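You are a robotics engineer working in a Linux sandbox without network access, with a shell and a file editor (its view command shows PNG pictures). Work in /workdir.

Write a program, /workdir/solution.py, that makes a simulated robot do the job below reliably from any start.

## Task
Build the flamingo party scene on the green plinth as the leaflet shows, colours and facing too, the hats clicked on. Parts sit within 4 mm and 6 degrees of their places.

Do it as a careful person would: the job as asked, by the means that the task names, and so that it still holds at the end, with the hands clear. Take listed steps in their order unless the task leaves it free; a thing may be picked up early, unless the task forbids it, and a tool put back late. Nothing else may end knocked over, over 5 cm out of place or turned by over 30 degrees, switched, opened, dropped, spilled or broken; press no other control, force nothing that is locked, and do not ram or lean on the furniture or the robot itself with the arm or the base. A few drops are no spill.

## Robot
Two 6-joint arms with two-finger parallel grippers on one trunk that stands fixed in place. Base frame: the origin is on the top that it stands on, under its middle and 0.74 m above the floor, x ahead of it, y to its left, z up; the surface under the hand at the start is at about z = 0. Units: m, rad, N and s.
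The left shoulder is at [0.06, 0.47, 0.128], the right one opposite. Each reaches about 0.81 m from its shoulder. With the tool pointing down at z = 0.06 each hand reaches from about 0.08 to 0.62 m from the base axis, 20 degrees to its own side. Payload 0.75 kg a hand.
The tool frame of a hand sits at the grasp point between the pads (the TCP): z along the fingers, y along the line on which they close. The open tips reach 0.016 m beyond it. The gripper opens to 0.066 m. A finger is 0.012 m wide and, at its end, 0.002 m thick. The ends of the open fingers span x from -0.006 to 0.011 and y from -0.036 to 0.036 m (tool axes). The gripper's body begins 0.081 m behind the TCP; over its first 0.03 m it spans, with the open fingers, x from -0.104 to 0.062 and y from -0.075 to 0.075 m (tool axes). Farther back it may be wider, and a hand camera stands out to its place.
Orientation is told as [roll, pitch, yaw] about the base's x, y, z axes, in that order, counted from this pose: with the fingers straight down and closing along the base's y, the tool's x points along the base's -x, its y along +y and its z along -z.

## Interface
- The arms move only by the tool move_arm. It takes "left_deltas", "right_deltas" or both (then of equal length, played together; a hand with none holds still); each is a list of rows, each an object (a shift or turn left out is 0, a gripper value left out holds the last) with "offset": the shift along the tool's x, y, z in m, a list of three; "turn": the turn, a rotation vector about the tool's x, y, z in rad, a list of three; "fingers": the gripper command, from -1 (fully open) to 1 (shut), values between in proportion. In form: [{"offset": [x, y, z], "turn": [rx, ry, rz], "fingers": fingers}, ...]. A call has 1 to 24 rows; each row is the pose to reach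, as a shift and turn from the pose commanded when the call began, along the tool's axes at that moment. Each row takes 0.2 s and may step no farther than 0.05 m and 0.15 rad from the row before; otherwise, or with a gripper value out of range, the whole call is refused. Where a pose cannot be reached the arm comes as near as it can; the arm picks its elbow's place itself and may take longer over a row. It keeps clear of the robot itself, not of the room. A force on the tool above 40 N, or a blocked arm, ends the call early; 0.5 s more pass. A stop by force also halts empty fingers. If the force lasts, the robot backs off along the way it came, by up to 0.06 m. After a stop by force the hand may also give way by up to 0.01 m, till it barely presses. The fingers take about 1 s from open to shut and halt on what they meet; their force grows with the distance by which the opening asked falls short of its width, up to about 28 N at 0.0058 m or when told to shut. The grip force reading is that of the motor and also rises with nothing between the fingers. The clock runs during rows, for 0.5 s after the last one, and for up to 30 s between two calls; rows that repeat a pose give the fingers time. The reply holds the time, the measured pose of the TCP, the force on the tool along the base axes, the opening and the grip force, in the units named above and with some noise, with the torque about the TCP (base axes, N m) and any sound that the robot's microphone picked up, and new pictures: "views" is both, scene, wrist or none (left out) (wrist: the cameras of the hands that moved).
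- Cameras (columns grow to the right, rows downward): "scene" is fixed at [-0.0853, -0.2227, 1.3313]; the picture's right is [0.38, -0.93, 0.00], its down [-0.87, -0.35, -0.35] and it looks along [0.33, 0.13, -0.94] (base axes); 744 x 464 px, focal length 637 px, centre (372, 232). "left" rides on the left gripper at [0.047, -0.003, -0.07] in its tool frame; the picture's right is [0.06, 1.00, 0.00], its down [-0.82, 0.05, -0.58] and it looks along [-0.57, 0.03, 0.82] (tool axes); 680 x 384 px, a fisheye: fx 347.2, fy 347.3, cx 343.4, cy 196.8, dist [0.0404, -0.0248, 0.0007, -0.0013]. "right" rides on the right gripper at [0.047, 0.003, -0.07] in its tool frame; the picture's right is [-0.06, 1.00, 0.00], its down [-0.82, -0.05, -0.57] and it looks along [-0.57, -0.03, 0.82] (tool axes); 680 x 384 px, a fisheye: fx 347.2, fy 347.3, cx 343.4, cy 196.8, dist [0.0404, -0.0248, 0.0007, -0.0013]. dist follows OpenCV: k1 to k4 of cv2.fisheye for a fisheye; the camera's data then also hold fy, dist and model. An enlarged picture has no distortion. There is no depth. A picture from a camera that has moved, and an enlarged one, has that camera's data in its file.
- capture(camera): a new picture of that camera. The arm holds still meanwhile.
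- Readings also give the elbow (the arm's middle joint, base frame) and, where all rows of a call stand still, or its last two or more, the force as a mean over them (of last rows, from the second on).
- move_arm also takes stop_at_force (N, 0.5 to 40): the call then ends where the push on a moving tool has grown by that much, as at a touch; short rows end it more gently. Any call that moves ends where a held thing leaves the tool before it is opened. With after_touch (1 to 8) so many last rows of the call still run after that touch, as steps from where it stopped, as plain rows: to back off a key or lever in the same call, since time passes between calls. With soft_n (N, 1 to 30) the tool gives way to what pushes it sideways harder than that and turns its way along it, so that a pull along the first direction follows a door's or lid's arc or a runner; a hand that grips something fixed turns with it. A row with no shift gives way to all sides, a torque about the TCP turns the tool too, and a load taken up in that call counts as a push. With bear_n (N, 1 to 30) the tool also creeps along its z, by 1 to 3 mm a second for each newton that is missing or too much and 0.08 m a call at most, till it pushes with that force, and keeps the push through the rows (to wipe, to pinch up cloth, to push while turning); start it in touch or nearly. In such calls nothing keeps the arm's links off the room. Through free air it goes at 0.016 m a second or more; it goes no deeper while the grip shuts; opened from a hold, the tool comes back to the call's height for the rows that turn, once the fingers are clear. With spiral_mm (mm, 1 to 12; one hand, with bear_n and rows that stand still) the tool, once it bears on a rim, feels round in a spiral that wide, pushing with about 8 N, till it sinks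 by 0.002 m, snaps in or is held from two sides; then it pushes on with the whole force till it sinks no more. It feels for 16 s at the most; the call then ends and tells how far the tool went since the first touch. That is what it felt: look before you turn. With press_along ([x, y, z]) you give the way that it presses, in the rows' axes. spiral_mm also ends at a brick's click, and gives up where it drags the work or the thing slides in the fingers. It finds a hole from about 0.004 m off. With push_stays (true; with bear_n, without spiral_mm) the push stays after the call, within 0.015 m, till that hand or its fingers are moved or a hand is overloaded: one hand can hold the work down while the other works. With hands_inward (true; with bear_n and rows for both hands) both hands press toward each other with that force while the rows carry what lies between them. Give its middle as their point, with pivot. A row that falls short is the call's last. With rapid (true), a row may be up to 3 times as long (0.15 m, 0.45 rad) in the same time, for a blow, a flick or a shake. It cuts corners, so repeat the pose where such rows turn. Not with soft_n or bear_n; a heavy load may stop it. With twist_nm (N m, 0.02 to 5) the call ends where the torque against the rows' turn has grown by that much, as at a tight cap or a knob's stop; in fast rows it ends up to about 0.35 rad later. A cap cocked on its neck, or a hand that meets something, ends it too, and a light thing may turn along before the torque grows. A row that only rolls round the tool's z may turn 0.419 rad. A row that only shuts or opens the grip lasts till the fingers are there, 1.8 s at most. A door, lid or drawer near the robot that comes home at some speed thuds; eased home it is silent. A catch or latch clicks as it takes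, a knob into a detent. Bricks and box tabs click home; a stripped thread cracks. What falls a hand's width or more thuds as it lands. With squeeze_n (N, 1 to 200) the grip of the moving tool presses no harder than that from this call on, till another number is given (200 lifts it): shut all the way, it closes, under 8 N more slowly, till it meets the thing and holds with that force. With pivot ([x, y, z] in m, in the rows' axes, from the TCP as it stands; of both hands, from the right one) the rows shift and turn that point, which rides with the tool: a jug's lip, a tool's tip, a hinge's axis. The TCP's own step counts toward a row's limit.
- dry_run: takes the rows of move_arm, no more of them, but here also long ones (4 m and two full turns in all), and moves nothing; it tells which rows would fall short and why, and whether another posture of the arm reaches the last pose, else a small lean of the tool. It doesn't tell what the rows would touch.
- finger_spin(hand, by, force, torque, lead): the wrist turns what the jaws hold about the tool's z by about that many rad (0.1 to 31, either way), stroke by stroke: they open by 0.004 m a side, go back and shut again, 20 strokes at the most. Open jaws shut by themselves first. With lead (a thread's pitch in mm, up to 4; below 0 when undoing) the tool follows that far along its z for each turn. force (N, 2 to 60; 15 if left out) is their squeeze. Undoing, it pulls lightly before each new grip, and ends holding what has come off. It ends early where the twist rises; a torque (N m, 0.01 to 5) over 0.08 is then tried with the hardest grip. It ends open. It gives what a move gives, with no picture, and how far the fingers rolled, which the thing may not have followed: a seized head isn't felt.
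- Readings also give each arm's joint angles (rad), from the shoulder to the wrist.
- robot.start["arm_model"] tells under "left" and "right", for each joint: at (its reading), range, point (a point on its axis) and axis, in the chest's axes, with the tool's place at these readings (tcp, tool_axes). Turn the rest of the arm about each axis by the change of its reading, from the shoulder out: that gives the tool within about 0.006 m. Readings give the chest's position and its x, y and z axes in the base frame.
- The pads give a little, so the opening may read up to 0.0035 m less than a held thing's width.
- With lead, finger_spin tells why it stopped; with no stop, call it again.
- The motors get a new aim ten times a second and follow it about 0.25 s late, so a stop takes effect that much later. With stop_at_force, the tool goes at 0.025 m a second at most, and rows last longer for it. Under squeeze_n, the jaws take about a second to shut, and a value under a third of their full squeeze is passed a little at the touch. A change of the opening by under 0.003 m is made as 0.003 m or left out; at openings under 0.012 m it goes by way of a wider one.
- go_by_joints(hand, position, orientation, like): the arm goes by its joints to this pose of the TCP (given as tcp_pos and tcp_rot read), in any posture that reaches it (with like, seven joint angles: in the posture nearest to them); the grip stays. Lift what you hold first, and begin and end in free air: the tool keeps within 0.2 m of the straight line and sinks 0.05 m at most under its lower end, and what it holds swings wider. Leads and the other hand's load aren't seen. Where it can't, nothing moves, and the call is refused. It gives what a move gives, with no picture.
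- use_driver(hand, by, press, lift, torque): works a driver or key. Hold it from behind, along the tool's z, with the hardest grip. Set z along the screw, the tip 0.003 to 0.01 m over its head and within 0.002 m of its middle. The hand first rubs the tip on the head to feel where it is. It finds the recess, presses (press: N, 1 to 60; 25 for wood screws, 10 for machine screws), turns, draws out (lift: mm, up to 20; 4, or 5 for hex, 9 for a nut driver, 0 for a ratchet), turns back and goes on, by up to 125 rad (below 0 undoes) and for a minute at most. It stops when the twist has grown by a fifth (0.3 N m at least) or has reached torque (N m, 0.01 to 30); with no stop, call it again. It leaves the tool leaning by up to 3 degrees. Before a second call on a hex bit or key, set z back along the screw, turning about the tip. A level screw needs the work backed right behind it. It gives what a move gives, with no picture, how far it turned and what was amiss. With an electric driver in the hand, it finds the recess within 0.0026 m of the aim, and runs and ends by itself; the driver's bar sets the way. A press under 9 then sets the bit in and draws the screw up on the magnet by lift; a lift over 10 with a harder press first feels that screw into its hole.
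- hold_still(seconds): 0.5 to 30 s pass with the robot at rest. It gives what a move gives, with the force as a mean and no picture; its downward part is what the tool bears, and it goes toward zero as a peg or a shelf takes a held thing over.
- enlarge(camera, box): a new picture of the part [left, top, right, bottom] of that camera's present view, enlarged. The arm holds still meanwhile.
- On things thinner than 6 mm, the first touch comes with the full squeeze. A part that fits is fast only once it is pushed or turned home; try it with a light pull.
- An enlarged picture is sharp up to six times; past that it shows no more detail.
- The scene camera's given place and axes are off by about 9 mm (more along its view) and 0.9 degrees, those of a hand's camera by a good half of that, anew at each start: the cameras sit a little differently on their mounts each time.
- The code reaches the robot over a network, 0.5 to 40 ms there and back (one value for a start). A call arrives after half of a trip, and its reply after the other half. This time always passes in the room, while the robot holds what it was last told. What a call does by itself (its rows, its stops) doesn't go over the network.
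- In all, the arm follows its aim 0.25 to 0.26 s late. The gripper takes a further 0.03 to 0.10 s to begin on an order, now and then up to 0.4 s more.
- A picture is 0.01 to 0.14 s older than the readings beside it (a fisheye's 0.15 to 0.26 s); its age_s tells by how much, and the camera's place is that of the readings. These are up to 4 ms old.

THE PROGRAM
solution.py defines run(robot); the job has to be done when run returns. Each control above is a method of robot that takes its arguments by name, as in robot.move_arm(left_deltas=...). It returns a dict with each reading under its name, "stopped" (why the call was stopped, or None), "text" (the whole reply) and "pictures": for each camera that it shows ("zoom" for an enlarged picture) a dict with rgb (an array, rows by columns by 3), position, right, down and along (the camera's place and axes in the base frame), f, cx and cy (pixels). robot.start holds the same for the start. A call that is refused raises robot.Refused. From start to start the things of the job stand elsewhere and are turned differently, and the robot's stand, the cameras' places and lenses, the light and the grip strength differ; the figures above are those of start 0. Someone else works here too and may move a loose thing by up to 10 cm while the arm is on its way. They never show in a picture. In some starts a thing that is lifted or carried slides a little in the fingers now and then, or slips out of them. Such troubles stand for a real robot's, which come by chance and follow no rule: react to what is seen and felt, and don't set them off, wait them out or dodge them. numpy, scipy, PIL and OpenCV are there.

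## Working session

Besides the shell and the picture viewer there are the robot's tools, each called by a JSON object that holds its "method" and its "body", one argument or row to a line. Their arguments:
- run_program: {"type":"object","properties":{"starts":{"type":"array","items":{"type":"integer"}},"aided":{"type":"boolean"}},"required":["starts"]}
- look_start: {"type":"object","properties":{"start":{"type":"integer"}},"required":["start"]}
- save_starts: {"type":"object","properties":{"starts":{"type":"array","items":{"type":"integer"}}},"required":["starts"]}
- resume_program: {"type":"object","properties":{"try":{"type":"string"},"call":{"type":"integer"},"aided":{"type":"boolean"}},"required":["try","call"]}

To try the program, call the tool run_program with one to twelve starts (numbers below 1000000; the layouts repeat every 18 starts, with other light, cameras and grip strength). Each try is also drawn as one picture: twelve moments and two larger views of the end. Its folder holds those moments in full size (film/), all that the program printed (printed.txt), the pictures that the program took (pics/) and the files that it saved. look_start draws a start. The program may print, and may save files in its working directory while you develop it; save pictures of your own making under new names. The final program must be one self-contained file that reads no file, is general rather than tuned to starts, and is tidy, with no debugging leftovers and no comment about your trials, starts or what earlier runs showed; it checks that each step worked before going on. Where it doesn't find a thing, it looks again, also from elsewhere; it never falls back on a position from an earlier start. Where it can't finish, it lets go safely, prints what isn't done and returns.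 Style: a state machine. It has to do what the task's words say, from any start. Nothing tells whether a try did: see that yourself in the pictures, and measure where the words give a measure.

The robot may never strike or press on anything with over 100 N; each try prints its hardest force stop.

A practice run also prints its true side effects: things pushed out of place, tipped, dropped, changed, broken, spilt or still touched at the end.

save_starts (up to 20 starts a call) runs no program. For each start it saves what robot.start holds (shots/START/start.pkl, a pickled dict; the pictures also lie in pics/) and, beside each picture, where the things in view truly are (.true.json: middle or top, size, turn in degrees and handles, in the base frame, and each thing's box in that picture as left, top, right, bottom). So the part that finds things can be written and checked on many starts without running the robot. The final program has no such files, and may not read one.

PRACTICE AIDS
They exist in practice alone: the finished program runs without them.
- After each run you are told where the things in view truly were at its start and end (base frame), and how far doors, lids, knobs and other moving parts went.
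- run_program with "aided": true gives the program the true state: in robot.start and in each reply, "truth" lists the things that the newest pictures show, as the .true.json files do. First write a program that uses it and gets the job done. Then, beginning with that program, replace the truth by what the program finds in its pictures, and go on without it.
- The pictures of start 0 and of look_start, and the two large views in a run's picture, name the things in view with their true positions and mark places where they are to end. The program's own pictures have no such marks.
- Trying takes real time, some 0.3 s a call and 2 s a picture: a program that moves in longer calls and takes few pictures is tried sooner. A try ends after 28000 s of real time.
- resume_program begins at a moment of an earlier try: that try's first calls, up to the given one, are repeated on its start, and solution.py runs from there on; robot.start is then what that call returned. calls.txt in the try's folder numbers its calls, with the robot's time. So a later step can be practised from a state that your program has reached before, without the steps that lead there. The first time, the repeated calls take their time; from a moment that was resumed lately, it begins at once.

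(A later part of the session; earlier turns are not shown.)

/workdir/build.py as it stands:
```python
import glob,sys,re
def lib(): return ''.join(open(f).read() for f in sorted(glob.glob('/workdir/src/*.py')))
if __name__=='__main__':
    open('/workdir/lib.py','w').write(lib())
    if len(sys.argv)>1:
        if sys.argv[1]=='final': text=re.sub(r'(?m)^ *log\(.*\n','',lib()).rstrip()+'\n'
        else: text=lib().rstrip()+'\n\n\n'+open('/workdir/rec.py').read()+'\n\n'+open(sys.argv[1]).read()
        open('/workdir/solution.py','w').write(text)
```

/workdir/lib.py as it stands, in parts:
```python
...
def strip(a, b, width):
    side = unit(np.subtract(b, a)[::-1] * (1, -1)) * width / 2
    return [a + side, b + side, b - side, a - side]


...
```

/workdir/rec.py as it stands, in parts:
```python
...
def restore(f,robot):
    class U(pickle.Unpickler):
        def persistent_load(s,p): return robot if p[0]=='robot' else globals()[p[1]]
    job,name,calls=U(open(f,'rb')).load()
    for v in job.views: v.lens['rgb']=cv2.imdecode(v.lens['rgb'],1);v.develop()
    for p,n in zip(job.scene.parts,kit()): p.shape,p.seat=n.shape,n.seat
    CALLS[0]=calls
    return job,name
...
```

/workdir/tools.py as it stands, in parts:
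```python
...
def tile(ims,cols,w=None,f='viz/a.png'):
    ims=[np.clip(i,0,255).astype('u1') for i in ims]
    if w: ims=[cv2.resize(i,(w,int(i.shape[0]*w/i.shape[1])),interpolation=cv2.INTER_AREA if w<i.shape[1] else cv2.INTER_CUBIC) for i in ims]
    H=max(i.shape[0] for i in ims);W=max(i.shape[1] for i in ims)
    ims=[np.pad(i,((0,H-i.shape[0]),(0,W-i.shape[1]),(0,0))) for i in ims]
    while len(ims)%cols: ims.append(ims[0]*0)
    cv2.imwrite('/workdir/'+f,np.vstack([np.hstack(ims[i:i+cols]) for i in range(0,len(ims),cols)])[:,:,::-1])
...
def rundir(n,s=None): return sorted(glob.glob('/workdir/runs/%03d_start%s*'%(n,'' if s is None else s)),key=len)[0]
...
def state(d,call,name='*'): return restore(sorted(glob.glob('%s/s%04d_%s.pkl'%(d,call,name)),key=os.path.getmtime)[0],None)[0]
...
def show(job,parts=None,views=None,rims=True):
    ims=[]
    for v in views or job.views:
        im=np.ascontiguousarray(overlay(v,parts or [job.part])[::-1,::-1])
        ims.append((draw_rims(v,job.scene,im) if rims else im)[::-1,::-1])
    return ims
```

{"method": "run_program", "body": {
  "starts": [0,1,2,3,4,5,6,7]
}}

```text
start 0: the program ran to its end; ended at 1278 s after 709 calls; force stops 2, the hardest at 41 N; side effects: none; picture: runs/024_start0/film.png
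truly, at the start (base frame, m): flamingo figure middle [0.427, 0.23, 0.067], turned -90.0 degrees; flamingo figure middle [0.427, 0.15, 0.061], turned -90.0 degrees; balloon bunch middle [0.377, 0.23, 0.03], turned -90.0 degrees; balloon bunch middle [0.377, 0.15, 0.03], turned -90.0 degrees; balloon bunch middle [0.327, 0.19, 0.03], turned -90.0 degrees; backdrop middle [0.477, 0.19, 0.091], turned -90.0 degrees; tall balloon middle [0.427, -0.346, 0.065], turned -90.0 degrees; tall balloon middle [0.467, -0.224, 0.065], turned -90.0 degrees; short balloon middle [0.394, -0.36, 0.026], turned -59.0 degrees; short balloon middle [0.484, -0.373, 0.011], turned 122.0 degrees; tall balloon middle [0.466, -0.304, 0.065], turned -90.0 degrees; tall balloon middle [0.428, -0.264, 0.065], turned -90.0 degrees; short balloon middle [0.315, -0.21, 0.013], turned 158.0 degrees; short balloon middle [0.433, -0.148, 0.013], turned -61.0 degrees; toy present middle [0.239, -0.387, 0.014], turned 92.0 degrees; toy present middle [0.234, -0.215, 0.02], turned 71.0 degrees
truly, at the end (base frame, m): flamingo figure middle [0.25, -0.025, 0.037], turned -63.0 degrees; flamingo figure middle [0.383, -0.128, 0.026], turned 54.0 degrees; balloon bunch middle [0.266, 0.018, 0.034], turned -90.0 degrees; balloon bunch middle [0.294, -0.044, 0.034], turned -90.0 degrees; balloon bunch middle [0.266, -0.106, 0.034], turned -90.0 degrees; backdrop middle [0.479, 0.19, 0.091], turned -90.0 degrees; tall balloon middle [0.469, -0.222, 0.064], turned -89.0 degrees; short balloon middle [0.311, 0.038, 0.049], turned -37.0 degrees; short balloon middle [0.286, 0.065, 0.049], turned 76.0 degrees; tall balloon middle [0.429, -0.262, 0.064], turned -89.0 degrees; short balloon middle [0.31,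 -0.127, 0.049], turned 72.0 degrees; short balloon middle [0.286, -0.153, 0.049], turned 104.0 degrees; toy present middle [0.266, -0.027, 0.026], turned -180.0 degrees; toy present middle [0.266, -0.061, 0.026], turned 90.0 degrees; party hat middle [0.209, -0.072, 0.01], turned 113.0 degrees; party hat middle [0.437, -0.155, 0.012], turned 36.0 degrees
undone ['yellow hat', 'teal hat', 'purple tall balloon', 'yellow tall balloon', 'orange tall balloon', 'pink tall balloon', 'beige backdrop'] setbacks 30.7

start 1: the program ran to its end; ended at 1773 s after 1019 calls; force stops 0; side effects: none; picture: runs/024_start1/film.png
truly, at the start (base frame, m): flamingo figure middle [0.427, 0.23, 0.067], turned -90.0 degrees; flamingo figure middle [0.427, 0.15, 0.061], turned -90.0 degrees; balloon bunch middle [0.377, 0.23, 0.03], turned -90.0 degrees; balloon bunch middle [0.377, 0.15, 0.03], turned -90.0 degrees; balloon bunch middle [0.327, 0.19, 0.03], turned -90.0 degrees; backdrop middle [0.477, 0.19, 0.091], turned -90.0 degrees; tall balloon middle [0.426, -0.346, 0.065], turned -90.0 degrees; tall balloon middle [0.468, -0.224, 0.065], turned -90.0 degrees; short balloon middle [0.421, -0.385, 0.007], turned 81.0 degrees; short balloon middle [0.33, -0.305, 0.027], turned -51.0 degrees; tall balloon middle [0.466, -0.304, 0.065], turned -90.0 degrees; tall balloon middle [0.427, -0.264, 0.065], turned -90.0 degrees; short balloon middle [0.424, -0.17, 0.013], turned 35.0 degrees; short balloon middle [0.514, -0.083, 0.011], turned -119.0 degrees; toy present middle [0.214, -0.357, 0.02], turned -32.0 degrees; toy present middle [0.289, -0.194, 0.02], turned -26.0 degrees
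truly, at the end (base frame, m): flamingo figure middle [0.289, -0.089, 0.035], turned -40.0 degrees; flamingo figure middle [0.323, -0.079, 0.065], turned 89.0 degrees; balloon bunch middle [0.265, 0.018, 0.034], turned -91.0 degrees; balloon bunch middle [0.293, -0.044, 0.034], turned -90.0 degrees; balloon bunch middle [0.264, -0.106, 0.034], turned -91.0 degrees; backdrop middle [0.359, -0.045, 0.095], turned -90.0 degrees; tall balloon middle [0.357, 0.043, 0.068], turned 30.0 degrees; tall balloon middle [0.333, 0.068, 0.069], turned -140.0 degrees; short balloon middle [0.525, -0.391, 0.007], turned 83.0 degrees; short balloon middle [0.284, 0.066, 0.049], turned -79.0 degrees; tall balloon middle [0.357, -0.126, 0.068], turned -75.0 degrees; tall balloon middle [0.329, -0.158, 0.068], turned -74.0 degrees; short balloon middle [0.308, -0.126, 0.049], turned 64.0 degrees; short balloon middle [0.286, -0.152, 0.049], turned 102.0 degrees; toy present middle [0.265, -0.028, 0.026], turned 0.0 degrees; toy present middle [0.264, -0.061, 0.026], turned -1.0 degrees
undone ['pink short balloon', 'yellow hat', 'teal hat'] setbacks 14.6

start 2: the program ran to its end; ended at 1144 s after 618 calls; force stops 0; side effects: none; picture: runs/024_start2/film.png
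truly, at the start (base frame, m): flamingo figure middle [0.427, 0.23, 0.067], turned -90.0 degrees; flamingo figure middle [0.427, 0.15, 0.061], turned -90.0 degrees; balloon bunch middle [0.377, 0.23, 0.03], turned -90.0 degrees; balloon bunch middle [0.377, 0.15, 0.03], turned -90.0 degrees; balloon bunch middle [0.327, 0.19, 0.03], turned -90.0 degrees; backdrop middle [0.477, 0.19, 0.091], turned -90.0 degrees; tall balloon middle [0.426, -0.346, 0.065], turned -90.0 degrees; short balloon middle [0.519, -0.309, 0.009], turned 18.0 degrees; short balloon middle [0.371, -0.415, 0.007], turned -83.0 degrees; tall balloon middle [0.466, -0.304, 0.065], turned -90.0 degrees; tall balloon middle [0.427, -0.264, 0.065], turned -90.0 degrees; short balloon middle [0.444, -0.118, 0.013], turned 137.0 degrees; short balloon middle [0.49, 0.005, 0.013], turned -26.0 degrees; toy present middle [0.302, -0.318, 0.02], turned -111.0 degrees; toy present middle [0.115, -0.157, 0.014], turned 80.0 degrees; party hat middle [0.185, 0.119, 0.006], turned 138.0 degrees
truly, at the end (base frame, m): flamingo figure middle [0.427, 0.229, 0.067], turned -90.0 degrees; flamingo figure middle [0.334, 0.013, 0.031], turned 153.0 degrees; balloon bunch middle [0.265, 0.018, 0.034], turned -91.0 degrees; balloon bunch middle [0.293, -0.044, 0.034], turned -90.0 degrees; balloon bunch middle [0.264, -0.107, 0.034], turned -91.0 degrees; backdrop middle [0.357, -0.045, 0.095], turned -90.0 degrees; tall balloon middle [0.353, 0.039, 0.069], turned -58.0 degrees; tall balloon middle [0.333, 0.064, 0.069], turned 45.0 degrees; short balloon middle [0.308, 0.039, 0.049], turned -173.0 degrees; short balloon middle [0.285, 0.065, 0.049], turned 17.0 degrees; tall balloon middle [0.353, -0.128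, 0.069], turned -29.0 degrees; tall balloon middle [0.33, -0.158, 0.069], turned -88.0 degrees; short balloon middle [0.308, -0.127, 0.049], turned 68.0 degrees; short balloon middle [0.284, -0.156, 0.049], turned 103.0 degrees; toy present middle [0.264, -0.028, 0.026], turned -90.0 degrees; toy present middle [0.264, -0.062, 0.026], turned 89.0 degrees
undone ['pink flamingo', 'yellow hat', 'teal hat'] setbacks 9.5

start 3: the program ran to its end; ended at 1850 s after 1010 calls; force stops 2, the hardest at 49 N; side effects: none; picture: runs/024_start3/film.png
truly, at the start (base frame, m): flamingo figure middle [0.427, 0.23, 0.067], turned -90.0 degrees; flamingo figure middle [0.427, 0.15, 0.061], turned -90.0 degrees; balloon bunch middle [0.377, 0.23, 0.03], turned -90.0 degrees; balloon bunch middle [0.377, 0.15, 0.03], turned -90.0 degrees; balloon bunch middle [0.327, 0.19, 0.03], turned -90.0 degrees; backdrop middle [0.477, 0.19, 0.091], turned -90.0 degrees; tall balloon middle [0.427, -0.346, 0.065], turned -90.0 degrees; tall balloon middle [0.468, -0.223, 0.065], turned -90.0 degrees; short balloon middle [0.523, -0.395, 0.007], turned 104.0 degrees; short balloon middle [0.35, -0.385, 0.007], turned -79.0 degrees; tall balloon middle [0.466, -0.304, 0.065], turned -90.0 degrees; tall balloon middle [0.428, -0.264, 0.065], turned -90.0 degrees; short balloon middle [0.465, -0.065, 0.013], turned -32.0 degrees; short balloon middle [0.407, -0.149, 0.013], turned -29.0 degrees; toy present middle [0.261, -0.391, 0.008], turned -4.0 degrees; toy present middle [0.185, -0.173, 0.014], turned 91.0 degrees
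truly, at the end (base frame, m): flamingo figure middle [0.28, -0.062, 0.031], turned -8.0 degrees; flamingo figure middle [0.279, -0.088, 0.065], turned 98.0 degrees; balloon bunch middle [0.207, -0.001, 0.034], turned -82.0 degrees; balloon bunch middle [0.243, -0.058, 0.034], turned -82.0 degrees; balloon bunch middle [0.224, -0.124, 0.034], turned -82.0 degrees; backdrop middle [0.417, 0.212, 0.091], turned -86.0 degrees; tall balloon middle [0.322, 0.112, 0.022], turned -11.0 degrees; tall balloon middle [0.258, 0.067, 0.029], turned -22.0 degrees; short balloon middle [0.25, 0.023, 0.049], turned -157.0 degrees; short balloon middle [0.218, 0.051, 0.049], turned 143.0 degrees; tall balloon middle [0.353, -0.068, 0.013], turned 176.0 degrees; tall balloon middle [0.353, -0.122, 0.024], turned -46.0 degrees; short balloon middle [0.268, -0.136, 0.049], turned 173.0 degrees; short balloon middle [0.251, -0.167, 0.049], turned 113.0 degrees; toy present middle [0.213, -0.045, 0.026], turned 96.0 degrees; toy present middle [0.218, -0.079, 0.026], turned 98.0 degrees
undone ['yellow hat', 'teal hat', 'purple tall balloon', 'yellow tall balloon', 'orange tall balloon', 'pink tall balloon', 'beige backdrop'] setbacks 28.8

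start 4: the program ran to its end; ended at 1814 s after 968 calls; force stops 1, the hardest at 57 N; side effects: none; picture: runs/024_start4/film.png
truly, at the start (base frame, m): flamingo figure middle [0.427, 0.23, 0.067], turned -90.0 degrees; flamingo figure middle [0.427, 0.15, 0.061], turned -90.0 degrees; balloon bunch middle [0.377, 0.23, 0.03], turned -90.0 degrees; balloon bunch middle [0.377, 0.15, 0.03], turned -90.0 degrees; balloon bunch middle [0.327, 0.19, 0.03], turned -90.0 degrees; backdrop middle [0.477, 0.19, 0.091], turned -90.0 degrees; tall balloon middle [0.427, -0.346, 0.065], turned -90.0 degrees; tall balloon middle [0.468, -0.223, 0.065], turned -90.0 degrees; short balloon middle [0.5, -0.369, 0.009], turned -31.0 degrees; short balloon middle [0.34, -0.377, 0.01], turned 72.0 degrees; tall balloon middle [0.466, -0.304, 0.065], turned -90.0 degrees; tall balloon middle [0.428, -0.264, 0.065], turned -90.0 degrees; short balloon middle [0.321, -0.234, 0.023], turned 136.0 degrees; short balloon middle [0.416, 0.024, 0.013], turned -128.0 degrees; toy present middle [0.221, -0.329, 0.02], turned 26.0 degrees; toy present middle [0.221, -0.2, 0.02], turned -114.0 degrees
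truly, at the end (base frame, m): flamingo figure middle [0.357, 0.028, 0.071], turned -95.0 degrees; flamingo figure middle [0.349, -0.041, 0.065], turned 85.0 degrees; balloon bunch middle [0.301, 0.059, 0.034], turned -95.0 degrees; balloon bunch middle [0.324, -0.005, 0.034], turned -95.0 degrees; balloon bunch middle [0.291, -0.064, 0.034], turned -95.0 degrees; backdrop middle [0.528, 0.215, 0.091], turned -94.0 degrees; tall balloon middle [0.39, 0.078, 0.068], turned -50.0 degrees; tall balloon middle [0.375, 0.105, 0.069], turned -4.0 degrees; short balloon middle [0.349, 0.077, 0.049], turned 40.0 degrees; short balloon middle [0.327, 0.107, 0.049], turned 130.0 degrees; tall balloon middle [0.376, -0.092, 0.068], turned -80.0 degrees; tall balloon middle [0.358, -0.117, 0.068], turned -80.0 degrees; short balloon middle [0.335, -0.087, 0.049], turned -140.0 degrees; short balloon middle [0.308, -0.113, 0.049], turned 118.0 degrees; toy present middle [0.297, 0.014, 0.026], turned 85.0 degrees; toy present middle [0.294, -0.02, 0.026], turned -94.0 degrees
undone ['yellow hat', 'teal hat', 'beige backdrop'] setbacks 11.8

start 5: the program ran to its end; ended at 1571 s after 831 calls; force stops 0; side effects: none; picture: runs/024_start5/film.png
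truly, at the start (base frame, m): flamingo figure middle [0.427, 0.23, 0.067], turned -90.0 degrees; flamingo figure middle [0.427, 0.15, 0.061], turned -90.0 degrees; balloon bunch middle [0.377, 0.23, 0.03], turned -90.0 degrees; balloon bunch middle [0.377, 0.15, 0.03], turned -90.0 degrees; balloon bunch middle [0.327, 0.19, 0.03], turned -90.0 degrees; backdrop middle [0.477, 0.19, 0.091], turned -90.0 degrees; tall balloon middle [0.427, -0.346, 0.065], turned -90.0 degrees; tall balloon middle [0.468, -0.223, 0.065], turned -90.0 degrees; short balloon middle [0.505, -0.356, 0.012], turned 177.0 degrees; short balloon middle [0.302, -0.266, 0.013], turned 164.0 degrees; tall balloon middle [0.466, -0.304, 0.065], turned -90.0 degrees; tall balloon middle [0.428, -0.264, 0.065], turned -90.0 degrees; short balloon middle [0.342, -0.265, 0.045], turned -90.0 degrees; short balloon middle [0.46, 0.026, 0.013], turned -59.0 degrees; toy present middle [0.291, -0.408, 0.014], turned 65.0 degrees; toy present middle [0.282, -0.195, 0.02], turned -124.0 degrees
truly, at the end (base frame, m): flamingo figure middle [0.333, 0.028, 0.071], turned -90.0 degrees; flamingo figure middle [0.332, -0.041, 0.065], turned 90.0 degrees; balloon bunch middle [0.272, 0.054, 0.034], turned -90.0 degrees; balloon bunch middle [0.301, -0.007, 0.034], turned -90.0 degrees; balloon bunch middle [0.273, -0.07, 0.034], turned -90.0 degrees; backdrop middle [0.481, 0.229, 0.091], turned -89.0 degrees; tall balloon middle [0.359, 0.081, 0.068], turned -45.0 degrees; tall balloon middle [0.341, 0.107, 0.069], turned 0.0 degrees; short balloon middle [0.317, 0.076, 0.049], turned 72.0 degrees; short balloon middle [0.294, 0.104, 0.049], turned 105.0 degrees; tall balloon middle [0.36, -0.089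, 0.068], turned -75.0 degrees; tall balloon middle [0.338, -0.117, 0.068], turned -75.0 degrees; short balloon middle [0.317, -0.088, 0.049], turned -59.0 degrees; short balloon middle [0.293, -0.116, 0.049], turned 88.0 degrees; toy present middle [0.273, 0.009, 0.026], turned -180.0 degrees; toy present middle [0.273, -0.025, 0.026], turned -90.0 degrees
undone ['yellow hat', 'teal hat', 'beige backdrop'] setbacks 11.0

start 6: the program ran to its end; ended at 1570 s after 855 calls; force stops 0; side effects: none; picture: runs/024_start6/film.png
truly, at the start (base frame, m): flamingo figure middle [0.427, 0.23, 0.067], turned -90.0 degrees; flamingo figure middle [0.427, 0.15, 0.061], turned -90.0 degrees; balloon bunch middle [0.377, 0.23, 0.03], turned -90.0 degrees; balloon bunch middle [0.377, 0.15, 0.03], turned -90.0 degrees; balloon bunch middle [0.327, 0.19, 0.03], turned -90.0 degrees; backdrop middle [0.477, 0.19, 0.091], turned -90.0 degrees; tall balloon middle [0.426, -0.346, 0.065], turned -90.0 degrees; tall balloon middle [0.468, -0.224, 0.065], turned -90.0 degrees; short balloon middle [0.354, -0.31, 0.029], turned -162.0 degrees; short balloon middle [0.301, -0.26, 0.013], turned -31.0 degrees; tall balloon middle [0.466, -0.304, 0.065], turned -90.0 degrees; tall balloon middle [0.427, -0.264, 0.065], turned -90.0 degrees; short balloon middle [0.489, 0.006, 0.013], turned -155.0 degrees; short balloon middle [0.438, -0.09, 0.013], turned 80.0 degrees; toy present middle [0.202, -0.386, 0.014], turned -46.0 degrees; toy present middle [0.133, -0.163, 0.014], turned -53.0 degrees
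truly, at the end (base frame, m): flamingo figure middle [0.321, -0.004, 0.072], turned -91.0 degrees; flamingo figure middle [0.368, -0.071, 0.028], turned 103.0 degrees; balloon bunch middle [0.267, 0.019, 0.034], turned -91.0 degrees; balloon bunch middle [0.294, -0.044, 0.034], turned -92.0 degrees; balloon bunch middle [0.265, -0.105, 0.034], turned -91.0 degrees; backdrop middle [0.378, -0.047, 0.065], turned -119.0 degrees; tall balloon middle [0.361, 0.043, 0.068], turned -45.0 degrees; tall balloon middle [0.339, 0.07, 0.068], turned -106.0 degrees; short balloon middle [0.31, 0.037, 0.049], turned -77.0 degrees; short balloon middle [0.29, 0.065, 0.049], turned 92.0 degrees; tall balloon middle [0.352, -0.132, 0.068], turned -76.0 degrees; tall balloon middle [0.329, -0.159, 0.068], turned -76.0 degrees; short balloon middle [0.309, -0.126, 0.049], turned 74.0 degrees; short balloon middle [0.283, -0.155, 0.049], turned 88.0 degrees; toy present middle [0.267, -0.026, 0.026], turned -2.0 degrees; toy present middle [0.266, -0.06, 0.026], turned -1.0 degrees
rm).go(rest_joints(arm))
    ~~~~~~~~~~~~~~~~~~~~~~^^^^^^^^^^^^^^^^^^
  File "solution.py", line 1408, in go
    raise Setback(f"the {self.arm.side} arm found no free path")
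<run_path>.Setback: the left arm found no free path

During handling of the above exception, another exception occurred:

Traceback (most recent call last):
  File "solution.py", line 1989, in run
    try: main(Rec(robot))
         ~~~~^^^^^^^^^^^^
  File "solution.py", line 2004, in main
    job.part.setbacks+=2*s.weight;state=job.recover
    ^^^^^^^^^^^^^^^^^
AttributeError: 'NoneType' object has no attribute 'setbacks'

start 7: the program ran to its end; ended at 1570 s after 838 calls; force stops 1, the hardest at 40 N; side effects: none; picture: runs/024_start7/film.png
truly, at the start (base frame, m): flamingo figure middle [0.427, 0.23, 0.067], turned -90.0 degrees; flamingo figure middle [0.427, 0.15, 0.061], turned -90.0 degrees; balloon bunch middle [0.377, 0.23, 0.03], turned -90.0 degrees; balloon bunch middle [0.377, 0.15, 0.03], turned -90.0 degrees; balloon bunch middle [0.327, 0.19, 0.03], turned -90.0 degrees; backdrop middle [0.477, 0.19, 0.091], turned -90.0 degrees; tall balloon middle [0.426, -0.346, 0.065], turned -90.0 degrees; tall balloon middle [0.468, -0.224, 0.065], turned -90.0 degrees; short balloon middle [0.501, -0.381, 0.009], turned -33.0 degrees; short balloon middle [0.344, -0.387, 0.007], turned 91.0 degrees; tall balloon middle [0.466, -0.304, 0.065], turned -90.0 degrees; tall balloon middle [0.427, -0.264, 0.065], turned -90.0 degrees; short balloon middle [0.48, -0.147, 0.013], turned 33.0 degrees; short balloon middle [0.426, 0.025, 0.013], turned -13.0 degrees; toy present middle [0.209, -0.384, 0.014], turned -31.0 degrees; toy present middle [0.181, -0.223, 0.008], turned 93.0 degrees
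truly, at the end (base frame, m): flamingo figure middle [0.427, 0.229, 0.067], turned -90.0 degrees; flamingo figure middle [0.35, -0.065, 0.065], turned 88.0 degrees; balloon bunch middle [0.294, 0.033, 0.034], turned -92.0 degrees; balloon bunch middle [0.319, -0.03, 0.034], turned -92.0 degrees; balloon bunch middle [0.289, -0.091, 0.034], turned -92.0 degrees; backdrop middle [0.38, -0.032, 0.095], turned -92.0 degrees; tall balloon middle [0.387, 0.055, 0.068], turned -47.0 degrees; tall balloon middle [0.365, 0.082, 0.069], turned 4.0 degrees; short balloon middle [0.34, 0.053, 0.049], turned -167.0 degrees; short balloon middle [0.317, 0.082, 0.049], turned -47.0 degrees; tall balloon middle [0.381, -0.115, 0.068], turned -77.0 degrees; tall balloon middle [0.358, -0.141, 0.068], turned -77.0 degrees; short balloon middle [0.334, -0.111, 0.049], turned 163.0 degrees; short balloon middle [0.309, -0.138, 0.049], turned 103.0 degrees; toy present middle [0.291, -0.012, 0.026], turned -2.0 degrees; toy present middle [0.29, -0.047, 0.026], turned -92.0 degrees
undone ['pink flamingo', 'yellow hat', 'teal hat', 'beige backdrop'] setbacks 12.3
```

```bash
cd /workdir; sort -k2 -n mem.log | tail -2; cat > sb.py <<'E'
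import sys,glob,re,collections
run=int(sys.argv[1])
for d in sorted(glob.glob('runs/%03d_start*'%run),key=lambda d:int(d.split('start')[1])):
    if len(sys.argv)>2 and d.split('start')[1] not in sys.argv[2:]: continue
    out=[];last=None
    for l in open(d+'/dev.txt'):
        if l.startswith('=='): last=l.split()
        if l.startswith('!!'):
            m=(last[2],re.sub(r'\(the readings.*|; the commanded.*','',l[11:].strip())[:110])
            if out and out[-1][1]==m: out[-1][2]+=1
            else: out.append([last[1],m,1])
    print('---',d)
    for c,m,n in out: print('  ',c,m[0],'|',m[1].replace('the ',''),'x%d'%n if n>1 else '')
E
python3 sb.py 24
```

```text
18:04:06 1653 2331 0.34
17:50:06 1724 2260 9.12
--- runs/024_start0
   257 put_down | right arm found no free path 
   510 insert | left arm was stopped: stopped in row 3 (left hand): force on tool passed its limit at 41 N  
   537 insert | yellow hat did not find its way in x8
   649 carry | there is no room to bring yellow hat down 
   673 insert | left arm was stopped: stopped in row 3 (left hand): force on tool passed its limit at 40 N  
   694 insert | teal hat did not find its way in 
   704 carry | there is no room to bring teal hat down x3
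   709 locate | left arm found no free path x20
   709 inspect | left arm found no free path 
--- runs/024_start1
   283 carry | there is no room to bring pink short balloon down x4
   397 locate | pink flamingo is not where it was 
   429 insert | pink flamingo stuck on its way in 
   578 insert | yellow hat stuck on its way in 
   603 insert | yellow hat did not find its way in x12
   826 carry | there is no room to bring teal hat down x4
   955 measure | plinth is not where it was 
--- runs/024_start2
   359 locate | pink flamingo is not where it was x4
   447 insert | teal hat stuck on its way in 
   460 carry | there is no room to bring teal hat down x4
   526 locate | right arm found no free path 
--- runs/024_start3
   241 insert | purple bunch stuck on its way in 
   443 locate | orange flamingo is not where it was 
   545 insert | yellow hat stuck on its way in 
   572 insert | yellow hat did not find its way in x4
   629 carry | yellow hat is not in hand 
   634 locate | yellow hat is not where it was 
   669 insert | yellow hat did not find its way in 
   701 insert | teal hat did not find its way in 
   718 insert | right arm was stopped: stopped in row 3 (right hand): force on tool passed its limit at 49 N  
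   744 insert | right arm was stopped: stopped in row 3 (right hand): force on tool passed its limit at 47 N  
   756 carry | there is no room to bring teal hat down x2
   777 measure | plinth is not where it was x16
   920 locate | beige backdrop is not where it was x2
   948 search | beige backdrop was not found 
--- runs/024_start4
   487 insert | left arm was stopped: stopped in row 3 (left hand): held thing left tool 
   499 recover | yellow hat is not in hand 
   503 locate | yellow hat is not where it was 
   513 search | yellow hat was not found 
   607 insert | teal hat stuck on its way in x3
   668 insert | teal hat did not find its way in 
   682 insert | left arm was stopped: stopped in row 3 (left hand): force on tool passed its limit at 57 N  
   695 recover | teal hat is not in hand 
   699 locate | teal hat is not where it was 
   817 locate | beige backdrop is not where it was 
   825 search | beige backdrop was not found x2
--- runs/024_start5
   489 insert | left arm was stopped: stopped in row 3 (left hand): held thing left tool 
   502 recover | yellow hat is not in hand 
   506 locate | yellow hat is not where it was 
   515 search | yellow hat was not found 
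   607 carry | there is no room to bring teal hat down x4
   726 locate | beige backdrop is not where it was x2
   759 search | beige backdrop was not found 
--- runs/024_start6
   450 insert | left arm was stopped: stopped in row 3 (left hand): held thing left tool 
   461 recover | yellow hat is not in hand 
   465 locate | yellow hat is not where it was 
   475 search | yellow hat was not found 
   570 insert | teal hat stuck on its way in 
   590 insert | teal hat did not find its way in x4
   653 insert | teal hat stuck on its way in 
   676 measure | teal hat could not be made out in hand 
   686 carry | there is no room to bring teal hat down 
   819 insert | beige backdrop did not find its way in 
   849 carry | there is no room to bring beige backdrop down x4
   855 inspect | left arm found no free path 
--- runs/024_start7
   390 locate | pink flamingo is not where it was x4
   425 locate | orange flamingo is not where it was 
   486 insert | left arm was stopped: stopped in row 3 (left hand): force on tool passed its limit at 40 N  
   502 recover | teal hat is not in hand 
   506 locate | teal hat is not where it was 
   515 search | teal hat was not found 
   717 insert | beige backdrop did not find its way in 
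   754 release | beige backdrop does not sit in its seat 
   761 locate | beige backdrop is not where it was 
   768 search | beige backdrop was not found 
```

```bash
cd /workdir && cat > lg.py <<'E'
import sys,re
run,s,lo,hi=map(int,sys.argv[1:5]);on=False
for l in open('runs/%03d_start%d/dev.txt'%(run,s)):
    if l.startswith('=='): on=lo<=int(l.split()[1])<=hi;l=re.sub(r' cpu=.*','',l)
    if on and (len(sys.argv)>5 or not l.startswith('   hover')): print(re.sub(r' +',' ',l.rstrip())[:210])
E
python3 lg.py 24 5 455 505; python3 lg.py 24 0 500 540 | head -40
```

```text
== 466 release orange flamingo t=870
sits orange flamingo 0.873 [ 0.47 -0.01 0.83] 0.227
== 470 choose orange flamingo t=875
== 470 locate yellow hat t=875
found yellow hat 0.761 [228.42 271.98 14.31] [ 0.03 -0.97 -0.23]
== 477 plan yellow hat t=890
grip left [4.43 0. 4.22] [ 0.98 0. -0.17] 23.0 4.41 False
== 477 approach yellow hat t=890
approach 0.824 0.841 [ 0.05 -0.52 0.33]
== 481 grasp yellow hat t=898
grasp error [-0.64 -0.04 -0.66 -0.85 1.6 0.55]
width 0.014 32.9
== 484 carry yellow hat t=903
== 485 measure yellow hat t=909
bearer 0.772 [ 0.12 -0.64 -0.21 -0.23 1.46 1. ] [-0. 0.19 0.16 -0. -0.17 -0.17]
in hand [ 1.19 -0.28 -0.57 -6.34 -6.94 -73.21] 0.856 [ 0.16 0.16 0.16 7.31 8.24 80.23] plinth [0. 0. 0.]
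== 489 insert yellow hat t=917
 touch [-0.32 -0.19 1.26] [-0.11 -0.3 -5.09] [-3.1, 1.6, 2.3]
 push 5.086 3 [-0.09 -0.58 -7.34 3.48 6.78 -0.71] [2.1, -1.8, 8.6] ['head pan, tilt: [-0.206, 1.086]']
 push 7.344 6 [-0.13 -0.08 -8.48 0.07 1.9 3.03] [0.6, -1.6, 11.8] ['head pan, tilt: [-0.206, 1.086]', 'heard: snap']
 push 8.479 9 [-0.21 0.16 -8.58 1.49 1.68 5. ] [-3.4, 2.1, 15.0] ['head pan, tilt: [-0.206, 1.086]']
 push 8.58 12 [-0.25 -0.34 -9. -0.66 3.34 3.2 ] [-3.3, 2.8, 17.6] ['head pan, tilt: [-0.206, 1.086]']
 push 9.002 15 [ -0.6 -0.02 -11.13 3.49 12.18 2.97] [0.1, -1.8, 18.2] ['head pan, tilt: [-0.206, 1.086]']
 push 11.13 18 [ -4.09 -1.16 -36.68 -14.34 50.45 1.08] [2.3, -3.0, 12.7] ['head pan, tilt: [-0.206, 1.086]']
!! SETBACK the left arm was stopped: stopped in row 3 (left hand): the held thing left the tool; the commanded pose is now the measured one
== 502 recover yellow hat t=934
!! SETBACK the yellow hat is not in the hand
== 502 recover yellow hat t=934
== 501 grasp yellow hat t=947
grasp error [ 0.35 0.08 0.15 -3.64 -0.25 0.02]
width 0.014 28.1
== 504 carry yellow hat t=953
== 506 measure yellow hat t=959
bearer 0.736 [ 0.33 -2.28 -0.03 -0.46 2.46 0.53] [ 0.02 0.38 0.3 -0.03 -0.32 -0.3 ]
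in hand [ 1.93 -0.69 -0.08 -4.87 -0.12 35.72] 0.763 [ 0.18 0.17 0.16 8.98 10.28 82.66] plinth [0. 0. 0.]
== 510 insert yellow hat t=967
 touch [-0.17 0.09 -1.99] [-0.14 0.01 -4.56] [-3.2, 2.6, 2.5]
 push 4.558 3 [-0.26 -0.06 -6.98 1.33 10.3 -2.51] [0.6, -1.5, 6.5] []
 push 6.983 6 [-0.42 0.29 -8.36 1.56 7.08 0.14] [0.1, -0.2, 10.8] ['heard: snap']
 push 8.362 9 [-0.45 0.43 -8.46 3.21 6.35 1.73] [-0.9, -0.3, 16.5] []
 push 8.458 12 [-0.45 0.43 -8.56 3.22 6.55 1.6 ] [-3.1, 1.6, 18.2] []
 push 8.561 15 [ -0.3 0.11 -16.13 -8.24 20.58 0.7 ] [1.6, -0.6, 16.6] []
 push 16.129 18 [ -0.5 0.91 -16.14 -8.51 20.78 3.31] [-0.3, -0.3, 28.8] []
 push 16.138 21 [ -0.82 1.37 -16.23 -9.87 19.55 4.89] [-5.7, 3.4, 33.0] []
 push 16.232 24 [ -0.99 1.62 -16.44 -11.68 19.76 4.68] [-4.3, 2.3, 35.0] []
 push 16.436 27 [ -1.19 1.98 -16.44 -13.64 19.82 5.29] [-4.7, 3.0, 37.9] []
!! SETBACK the left arm was stopped: stopped in row 3 (left hand): the force on the tool passed its limit at 41 N (the readings are from after the stop); the commanded pose is now the measured one
== 524 recover yellow hat t=984
== 526 carry yellow hat t=987
== 527 measure yellow hat t=989
bearer 0.168 [-12.78 -2.61 1.5 8.13 165.01 124.53] [-0.01 -0.09 -0.13 0.07 0.16 0.15]
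in hand [ 0.23 0.09 8.2 6.85 -31.62 -21.07] 0.872 [ 0.17 0.17 0.16 12.66 16.98 87.03] plinth [0. 0. 0.]
== 532 carry yellow hat t=995
== 533 measure yellow hat t=997
bearer 0.139 [ 11.09 -4.83 2.09 -23.81 -125.11 -62.26] [-0.08 0.04 -0.03 -0.02 0.04 0.05]
in hand [ -0.02 0.02 0.09 -11.2 8.22 70.13] 0.75 [ 0.17 0.17 0.18 15.38 9.46 83.21] plinth [0. 0. 0.]
== 537 insert yellow hat t=1003
 touch [ 0.1 -0.49 -1.12] [-0.1 0.29 4.2 ] [-2.1, 1.6, 9.6]
 touch [ 0.01 0.08 -1.68] [-0.32 0.88 4.19] [-6.8, 5.1, 9.8]
!! SETBACK the yellow hat did not find its way in
```

```bash
cd /workdir && for s in 0 1 2 3 4 6 7; do echo "--- $s"; awk '/^== /{on=($3=="insert"&&$5=="hat"); if(on&&!seen[$4]++){p=1;print $2,$4} else p=0} p&&/^  (touch|push)/{print}' runs/024_start$s/dev.txt | sed -E "s/'head pan[^']*',? ?//; s/ +/ /g" | awk '/^[0-9]/{n=0;print;next} {n++; if(!d||n==1){d=0;print}; if(/heard/)d=1}' | cut -c1-130; done; grep -h -o "heard: [a-z ,]*" runs/024_start*/dev.txt | sort | uniq -c
```

```text
--- 0
510 yellow
 touch [-0.17 0.09 -1.99] [-0.14 0.01 -4.56] [-3.2, 2.6, 2.5]
 push 4.558 3 [-0.26 -0.06 -6.98 1.33 10.3 -2.51] [0.6, -1.5, 6.5] []
 push 6.983 6 [-0.42 0.29 -8.36 1.56 7.08 0.14] [0.1, -0.2, 10.8] ['heard: snap']
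673 teal
 touch [-0.25 0.12 4.2 ] [-0.61 0.82 -5.25] [-0.5, 7.3, 0.8]
 push 5.249 3 [-0.18 0.59 -8.12 -0.88 3.82 2.09] [0.7, -3.5, 5.9] ['heard: snap', 'stops so far: 1, the hardest at 41 N']
--- 1
578 yellow
 touch [-0.1 -0.08 -1.21] [ 0.13 -0.16 -4.97] [-5.8, 5.1, 2.6]
 push 4.967 3 [ 0.87 0.25 -7.46 4.44 9.99 0.82] [1.3, -1.1, 7.6] []
 push 7.463 6 [ 0.99 0.72 -8.31 1.38 3.64 4.27] [-3.4, 2.9, 12.5] ['heard: snap']
--- 2
447 teal
 touch [ 0.08 0.32 -3.84] [ 0.02 0.4 -5.08] [-1.9, 4.9, 4.0]
 push 5.078 3 [ 0.08 1.57 -7.24 -1.77 7.57 1.95] [0.6, 0.1, 6.3] []
 push 7.237 6 [ 0.07 1.11 -8.33 2.67 5.01 -0.92] [-0.1, -0.8, 11.3] ['heard: snap']
--- 3
545 yellow
 touch [ 0.31 0.58 -2.05] [ 0.19 0.32 -4.96] [-3.8, 1.9, 3.6]
 push 4.963 3 [-0.14 0.06 -6.99 3.97 2.47 -2.62] [-0.2, -0.4, 7.3] []
 push 6.993 6 [ 0.13 -0.29 -7.91 1.86 4.56 -3.63] [0.8, -1.5, 12.3] ['heard: snap']
701 teal
 touch [-0.55 0.44 -3.02] [-0.26 1.48 8.9 ] [-0.4, -6.7, 14.9]
 touch [ 0.23 -0.09 3.67] [0.85 1.58 8.3 ] [-1.8, -5.3, 14.5]
--- 4
487 yellow
 touch [-0.56 0.08 -0.07] [-0.75 0.59 -3.02] [-2.0, 6.4, 2.7]
 push 3.02 3 [-1.63 0.36 -7.13 0.98 10.37 -1.74] [0.0, -1.7, 4.3] []
 push 7.134 6 [-1.98 -0.71 -8.88 1.09 3.9 -5.89] [1.4, -2.6, 9.7] ['heard: snap']
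607 teal
 touch [-0.28 0.34 -2.49] [-0.03 0.86 -2.24] [0.6, -2.3, 3.6]
 touch [-0.28 0.34 -2.49] [-0.06 0.96 -7.22] [-0.8, 8.1, 2.2]
 push 7.222 3 [ 0.68 1.58 -7.89 -3.59 1.63 3.8 ] [0.8, -3.5, 7.6] []
 push 7.886 6 [ 1.04 1.45 -9.01 -1.04 -3.84 -0.91] [-0.7, 2.0, 11.0] ['heard: snap']
--- 6
450 yellow
 touch [ 0.27 -0.15 2.82] [ 0.3 0.14 -5.1 ] [-1.0, 5.9, 2.6]
 push 5.103 3 [ 0.4 -1.03 -6.85 -2.95 7.79 1.01] [0.2, -1.9, 7.0] []
 push 6.849 6 [-0.38 -1.98 -8.01 2.11 4. -6.83] [0.2, 1.2, 12.3] ['heard: snap']
570 teal
 touch [-0.15 0.05 2.12] [-0.28 0.4 -5.12] [-1.3, 8.3, 1.7]
 push 5.124 3 [ 0.27 0.6 -8.36 4.8 -3.2 0.5 ] [1.4, -9.0, 8.9] ['heard: snap']
--- 7
486 teal
 touch [-0.17 -0.49 -0.61] [-0.27 -0.54 -3.07] [-1.0, 0.3, 3.0]
 push 3.071 3 [-1.03 -0.79 -7.93 2.83 10.52 -1.28] [1.5, -2.4, 5.1] []
 push 7.925 6 [-1.23 -0.27 -8.97 4.29 3.66 -0.31] [-0.7, -0.3, 10.2] ['heard: snap']
     14 heard: snap
```

```bash
cd /workdir && cat > st.py <<'E'
import sys,glob,re,collections,numpy as np
S=collections.defaultdict(list)
for run in sys.argv[1:]:
  for d in glob.glob('runs/%03d_start*'%int(run)):
    part=None;n=collections.Counter();last=None
    for l in open(d+'/dev.txt'):
        if l.startswith('=='):
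            w=l.split();part=' '.join(w[3:-2])
        if l.startswith('  touch'):
            k=l.split(']')[0]
            if k!=last: n[part]+=1
            last=k
        if l.startswith('  push') and n[part]: S[part.split()[-1] if 'balloon' not in part else ' '.join(part.split()[1:])].append(n.pop(part))
for k,v in S.items(): print(k,len(v),dict(sorted(collections.Counter(v).items())))
E
python3 st.py 24
```

```text
present 16 {1: 16}
bunch 25 {1: 20, 2: 5}
short balloon 31 {1: 31}
flamingo 15 {1: 14, 2: 1}
hat 17 {1: 14, 3: 1, 4: 1, 9: 1}
tall balloon 24 {1: 23, 2: 1}
backdrop 3 {1: 2, 3: 1}
```

```bash
cd /workdir && export OMP_NUM_THREADS=1 OPENBLAS_NUM_THREADS=1; python3 lg.py 24 2 355 400 | head -30; cat >> tools.py <<'E'
def after(run,s,call,name='recover'):
    """the first saved state of that name after the call"""
    f=[x for x in sorted(glob.glob(rundir(run,s)+'/s*_%s.pkl'%name)) if int(os.path.basename(x)[1:5])>call][0]
    return restore(f,None)[0]
def log(*a): print(*[round(x,3) if isinstance(x,float) else x for x in a])
E
cat > t1.py <<'E'
from tools import *
ims=[]
for s,c in ((2,359),(7,390),(3,443),(1,397)):
    j0=state(rundir(24,s),c,'locate');job=after(24,s,c)
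    job.part.T=j0.part.T
    ims+=show(job,rims=False)
tile(ims,4,w=400)
E
python3 t1.py
```

```text
== 355 release purple short balloon t=649
sits purple short balloon 0.539 [-0.75 -1.04 1.85] 1.029
== 359 choose purple short balloon t=653
== 359 locate pink flamingo t=653
!! SETBACK the pink flamingo is not where it was
== 367 recover pink flamingo t=673
== 367 choose pink flamingo t=673
== 367 search pink flamingo t=673
found pink flamingo 0.854 [424.4 238.15 71.37] [0. 0.01 1. ]
== 371 choose pink flamingo t=679
== 371 locate pink flamingo t=679
!! SETBACK the pink flamingo is not where it was
== 376 recover pink flamingo t=689
== 376 choose pink flamingo t=689
== 376 search pink flamingo t=689
found pink flamingo 0.53 [423.62 240.55 74.37] [-0. 0.01 1. ]
== 380 choose pink flamingo t=695
== 380 locate pink flamingo t=695
!! SETBACK the pink flamingo is not where it was
== 385 recover pink flamingo t=704
== 385 choose pink flamingo t=704
== 385 search pink flamingo t=704
found pink flamingo 0.413 [423.01 242.82 77.63] [-0.01 0.04 1. ]
== 389 choose pink flamingo t=711
== 389 locate pink flamingo t=711
!! SETBACK the pink flamingo is not where it was
== 394 recover pink flamingo t=720
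== 394 choose pink flamingo t=720
== 394 locate orange flamingo t=720
found orange flamingo 0.799 [425.59 157.94 65.3 ] [-0. -0. 1.]
```

View /workdir/viz/a.png

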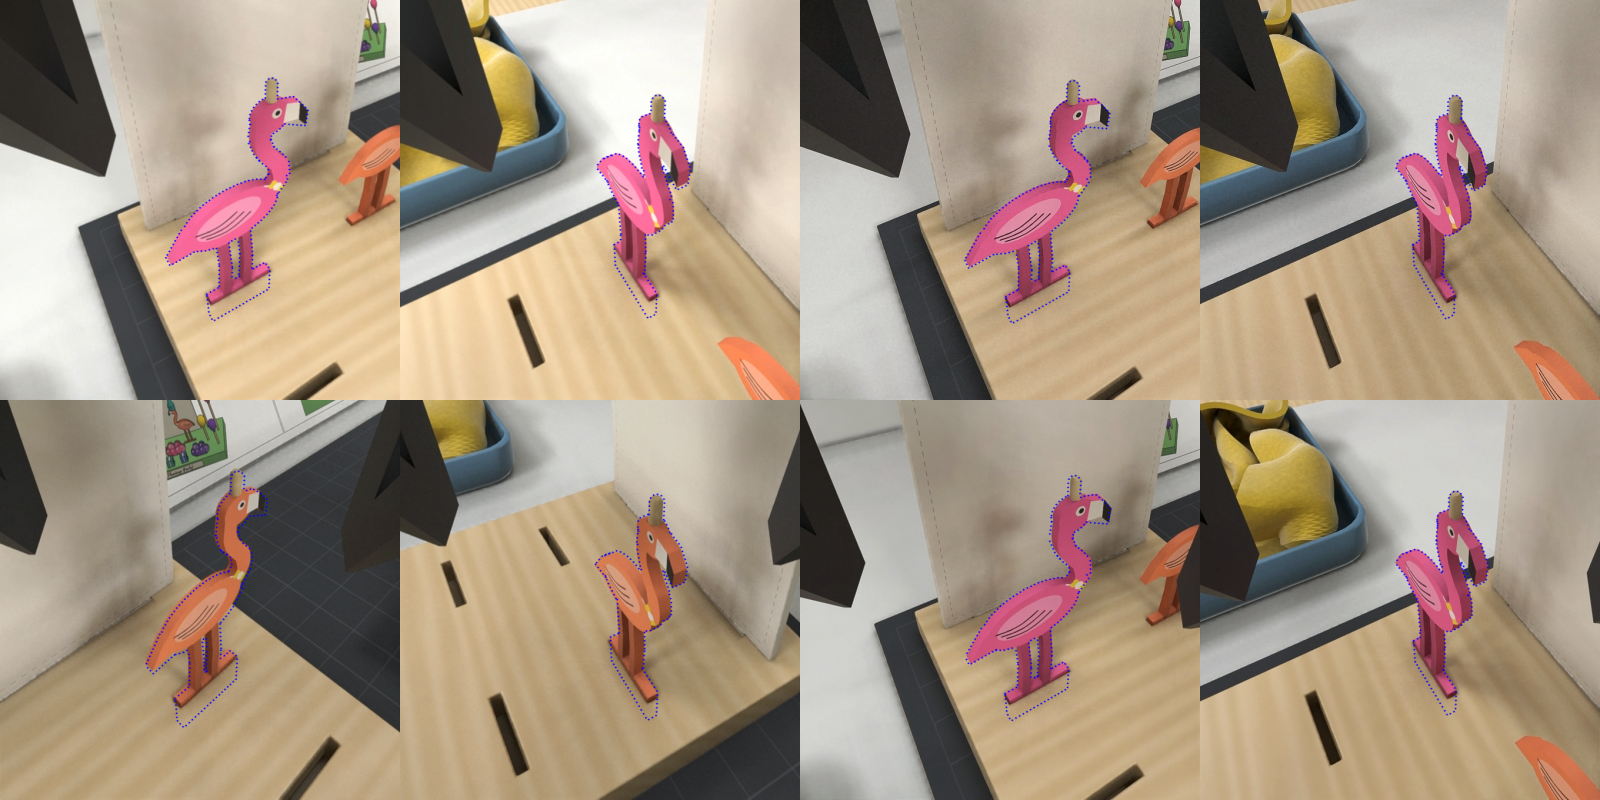

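```bash
cd /workdir && export OMP_NUM_THREADS=1 OPENBLAS_NUM_THREADS=1; python3 lg.py 24 7 690 770 | head -50; cat > t1.py <<'E'
from tools import *
ims=[]
for s,c in ((4,817),(5,726),(3,920)):
    j0=state(rundir(24,s),c,'locate');job=after(24,s,c)
    job.part.T=j0.part.T
    ims+=show(job,rims=False)
job=after(24,7,754);ims+=show(job)
job=after(24,1,955);ims+=show(job)
job=after(24,7,717);ims+=show(job)
tile(ims,4,w=400)
E
python3 t1.py
```

```text
== 694 release pink tall balloon t=1302
sits pink tall balloon 0.619 [-1.47 -1.09 1.26] 0.437
== 698 choose pink tall balloon t=1306
== 698 locate beige backdrop t=1306
found beige backdrop 1.303 [477.17 188.19 92.89] [0. 0. 1.]
== 706 plan beige backdrop t=1324
grip left [ -0. -8.36 130.04] [-0. -0.64 -0.77] 11.0 1.784 False
== 706 approach beige backdrop t=1324
approach 0.557 0.811 [-0.22 -0.13 -0.06]
== 709 grasp beige backdrop t=1328
grasp error [ 1.73 0.1 0.27 -0.86 3.16 0.22]
width 0.003 33.3
== 712 carry beige backdrop t=1334
== 713 measure beige backdrop t=1339
in hand [ 0.35 -0.98 5.83 -13.22 0.24 4.87] 0.561 [0.15 0.15 0.28 1.55 1.72 1.55] plinth [-1.54 -0.01 2.39]
== 717 insert beige backdrop t=1347
 touch [-0.28 -0.14 0.68] [-0.07 -0.17 -0.76] [3.1, -1.7, 8.2]
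 touch [-0.09 0.01 1.83] [ 0.58 -0.03 2.75] [1.2, 2.2, 7.2]
!! SETBACK the beige backdrop did not find its way in
== 740 recover beige backdrop t=1383
== 741 carry beige backdrop t=1387
== 742 measure beige backdrop t=1390
in hand [ 0.13 -0.44 -3.06 -1.77 -0.39 1.79] 0.546 [0.15 0.15 0.34 1.34 1.39 1.52] plinth [ 0.12 -0.04 0.27]
== 746 insert beige backdrop t=1397
 touch [0.23 0.13 0.35] [ 0.24 0.49 -2.92] [-0.3, -0.1, 2.6]
 push 9.1 0.0 [-0.04 0.79 -7.99 2.26 -1.91 -4.54] [4.9, -8.2, 3.3] ['stops so far: 1, the hardest at 40 N']
 push 14.0 1 [ 0.43 0.06 -13.57 -3.55 -0.22 -1.77] [3.9, -3.9, 8.8] ['stops so far: 1, the hardest at 40 N']
== 754 release beige backdrop t=1409
sits beige backdrop 0.242 [-0.94 0.26 1.09] 0.96
!! SETBACK the beige backdrop does not sit in its seat
== 758 recover beige backdrop t=1414
== 761 choose beige backdrop t=1417
== 761 locate beige backdrop t=1417
!! SETBACK the beige backdrop is not where it was
== 768 recover beige backdrop t=1433
== 768 choose beige backdrop t=1433
== 768 search beige backdrop t=1433
!! SETBACK the beige backdrop was not found
```

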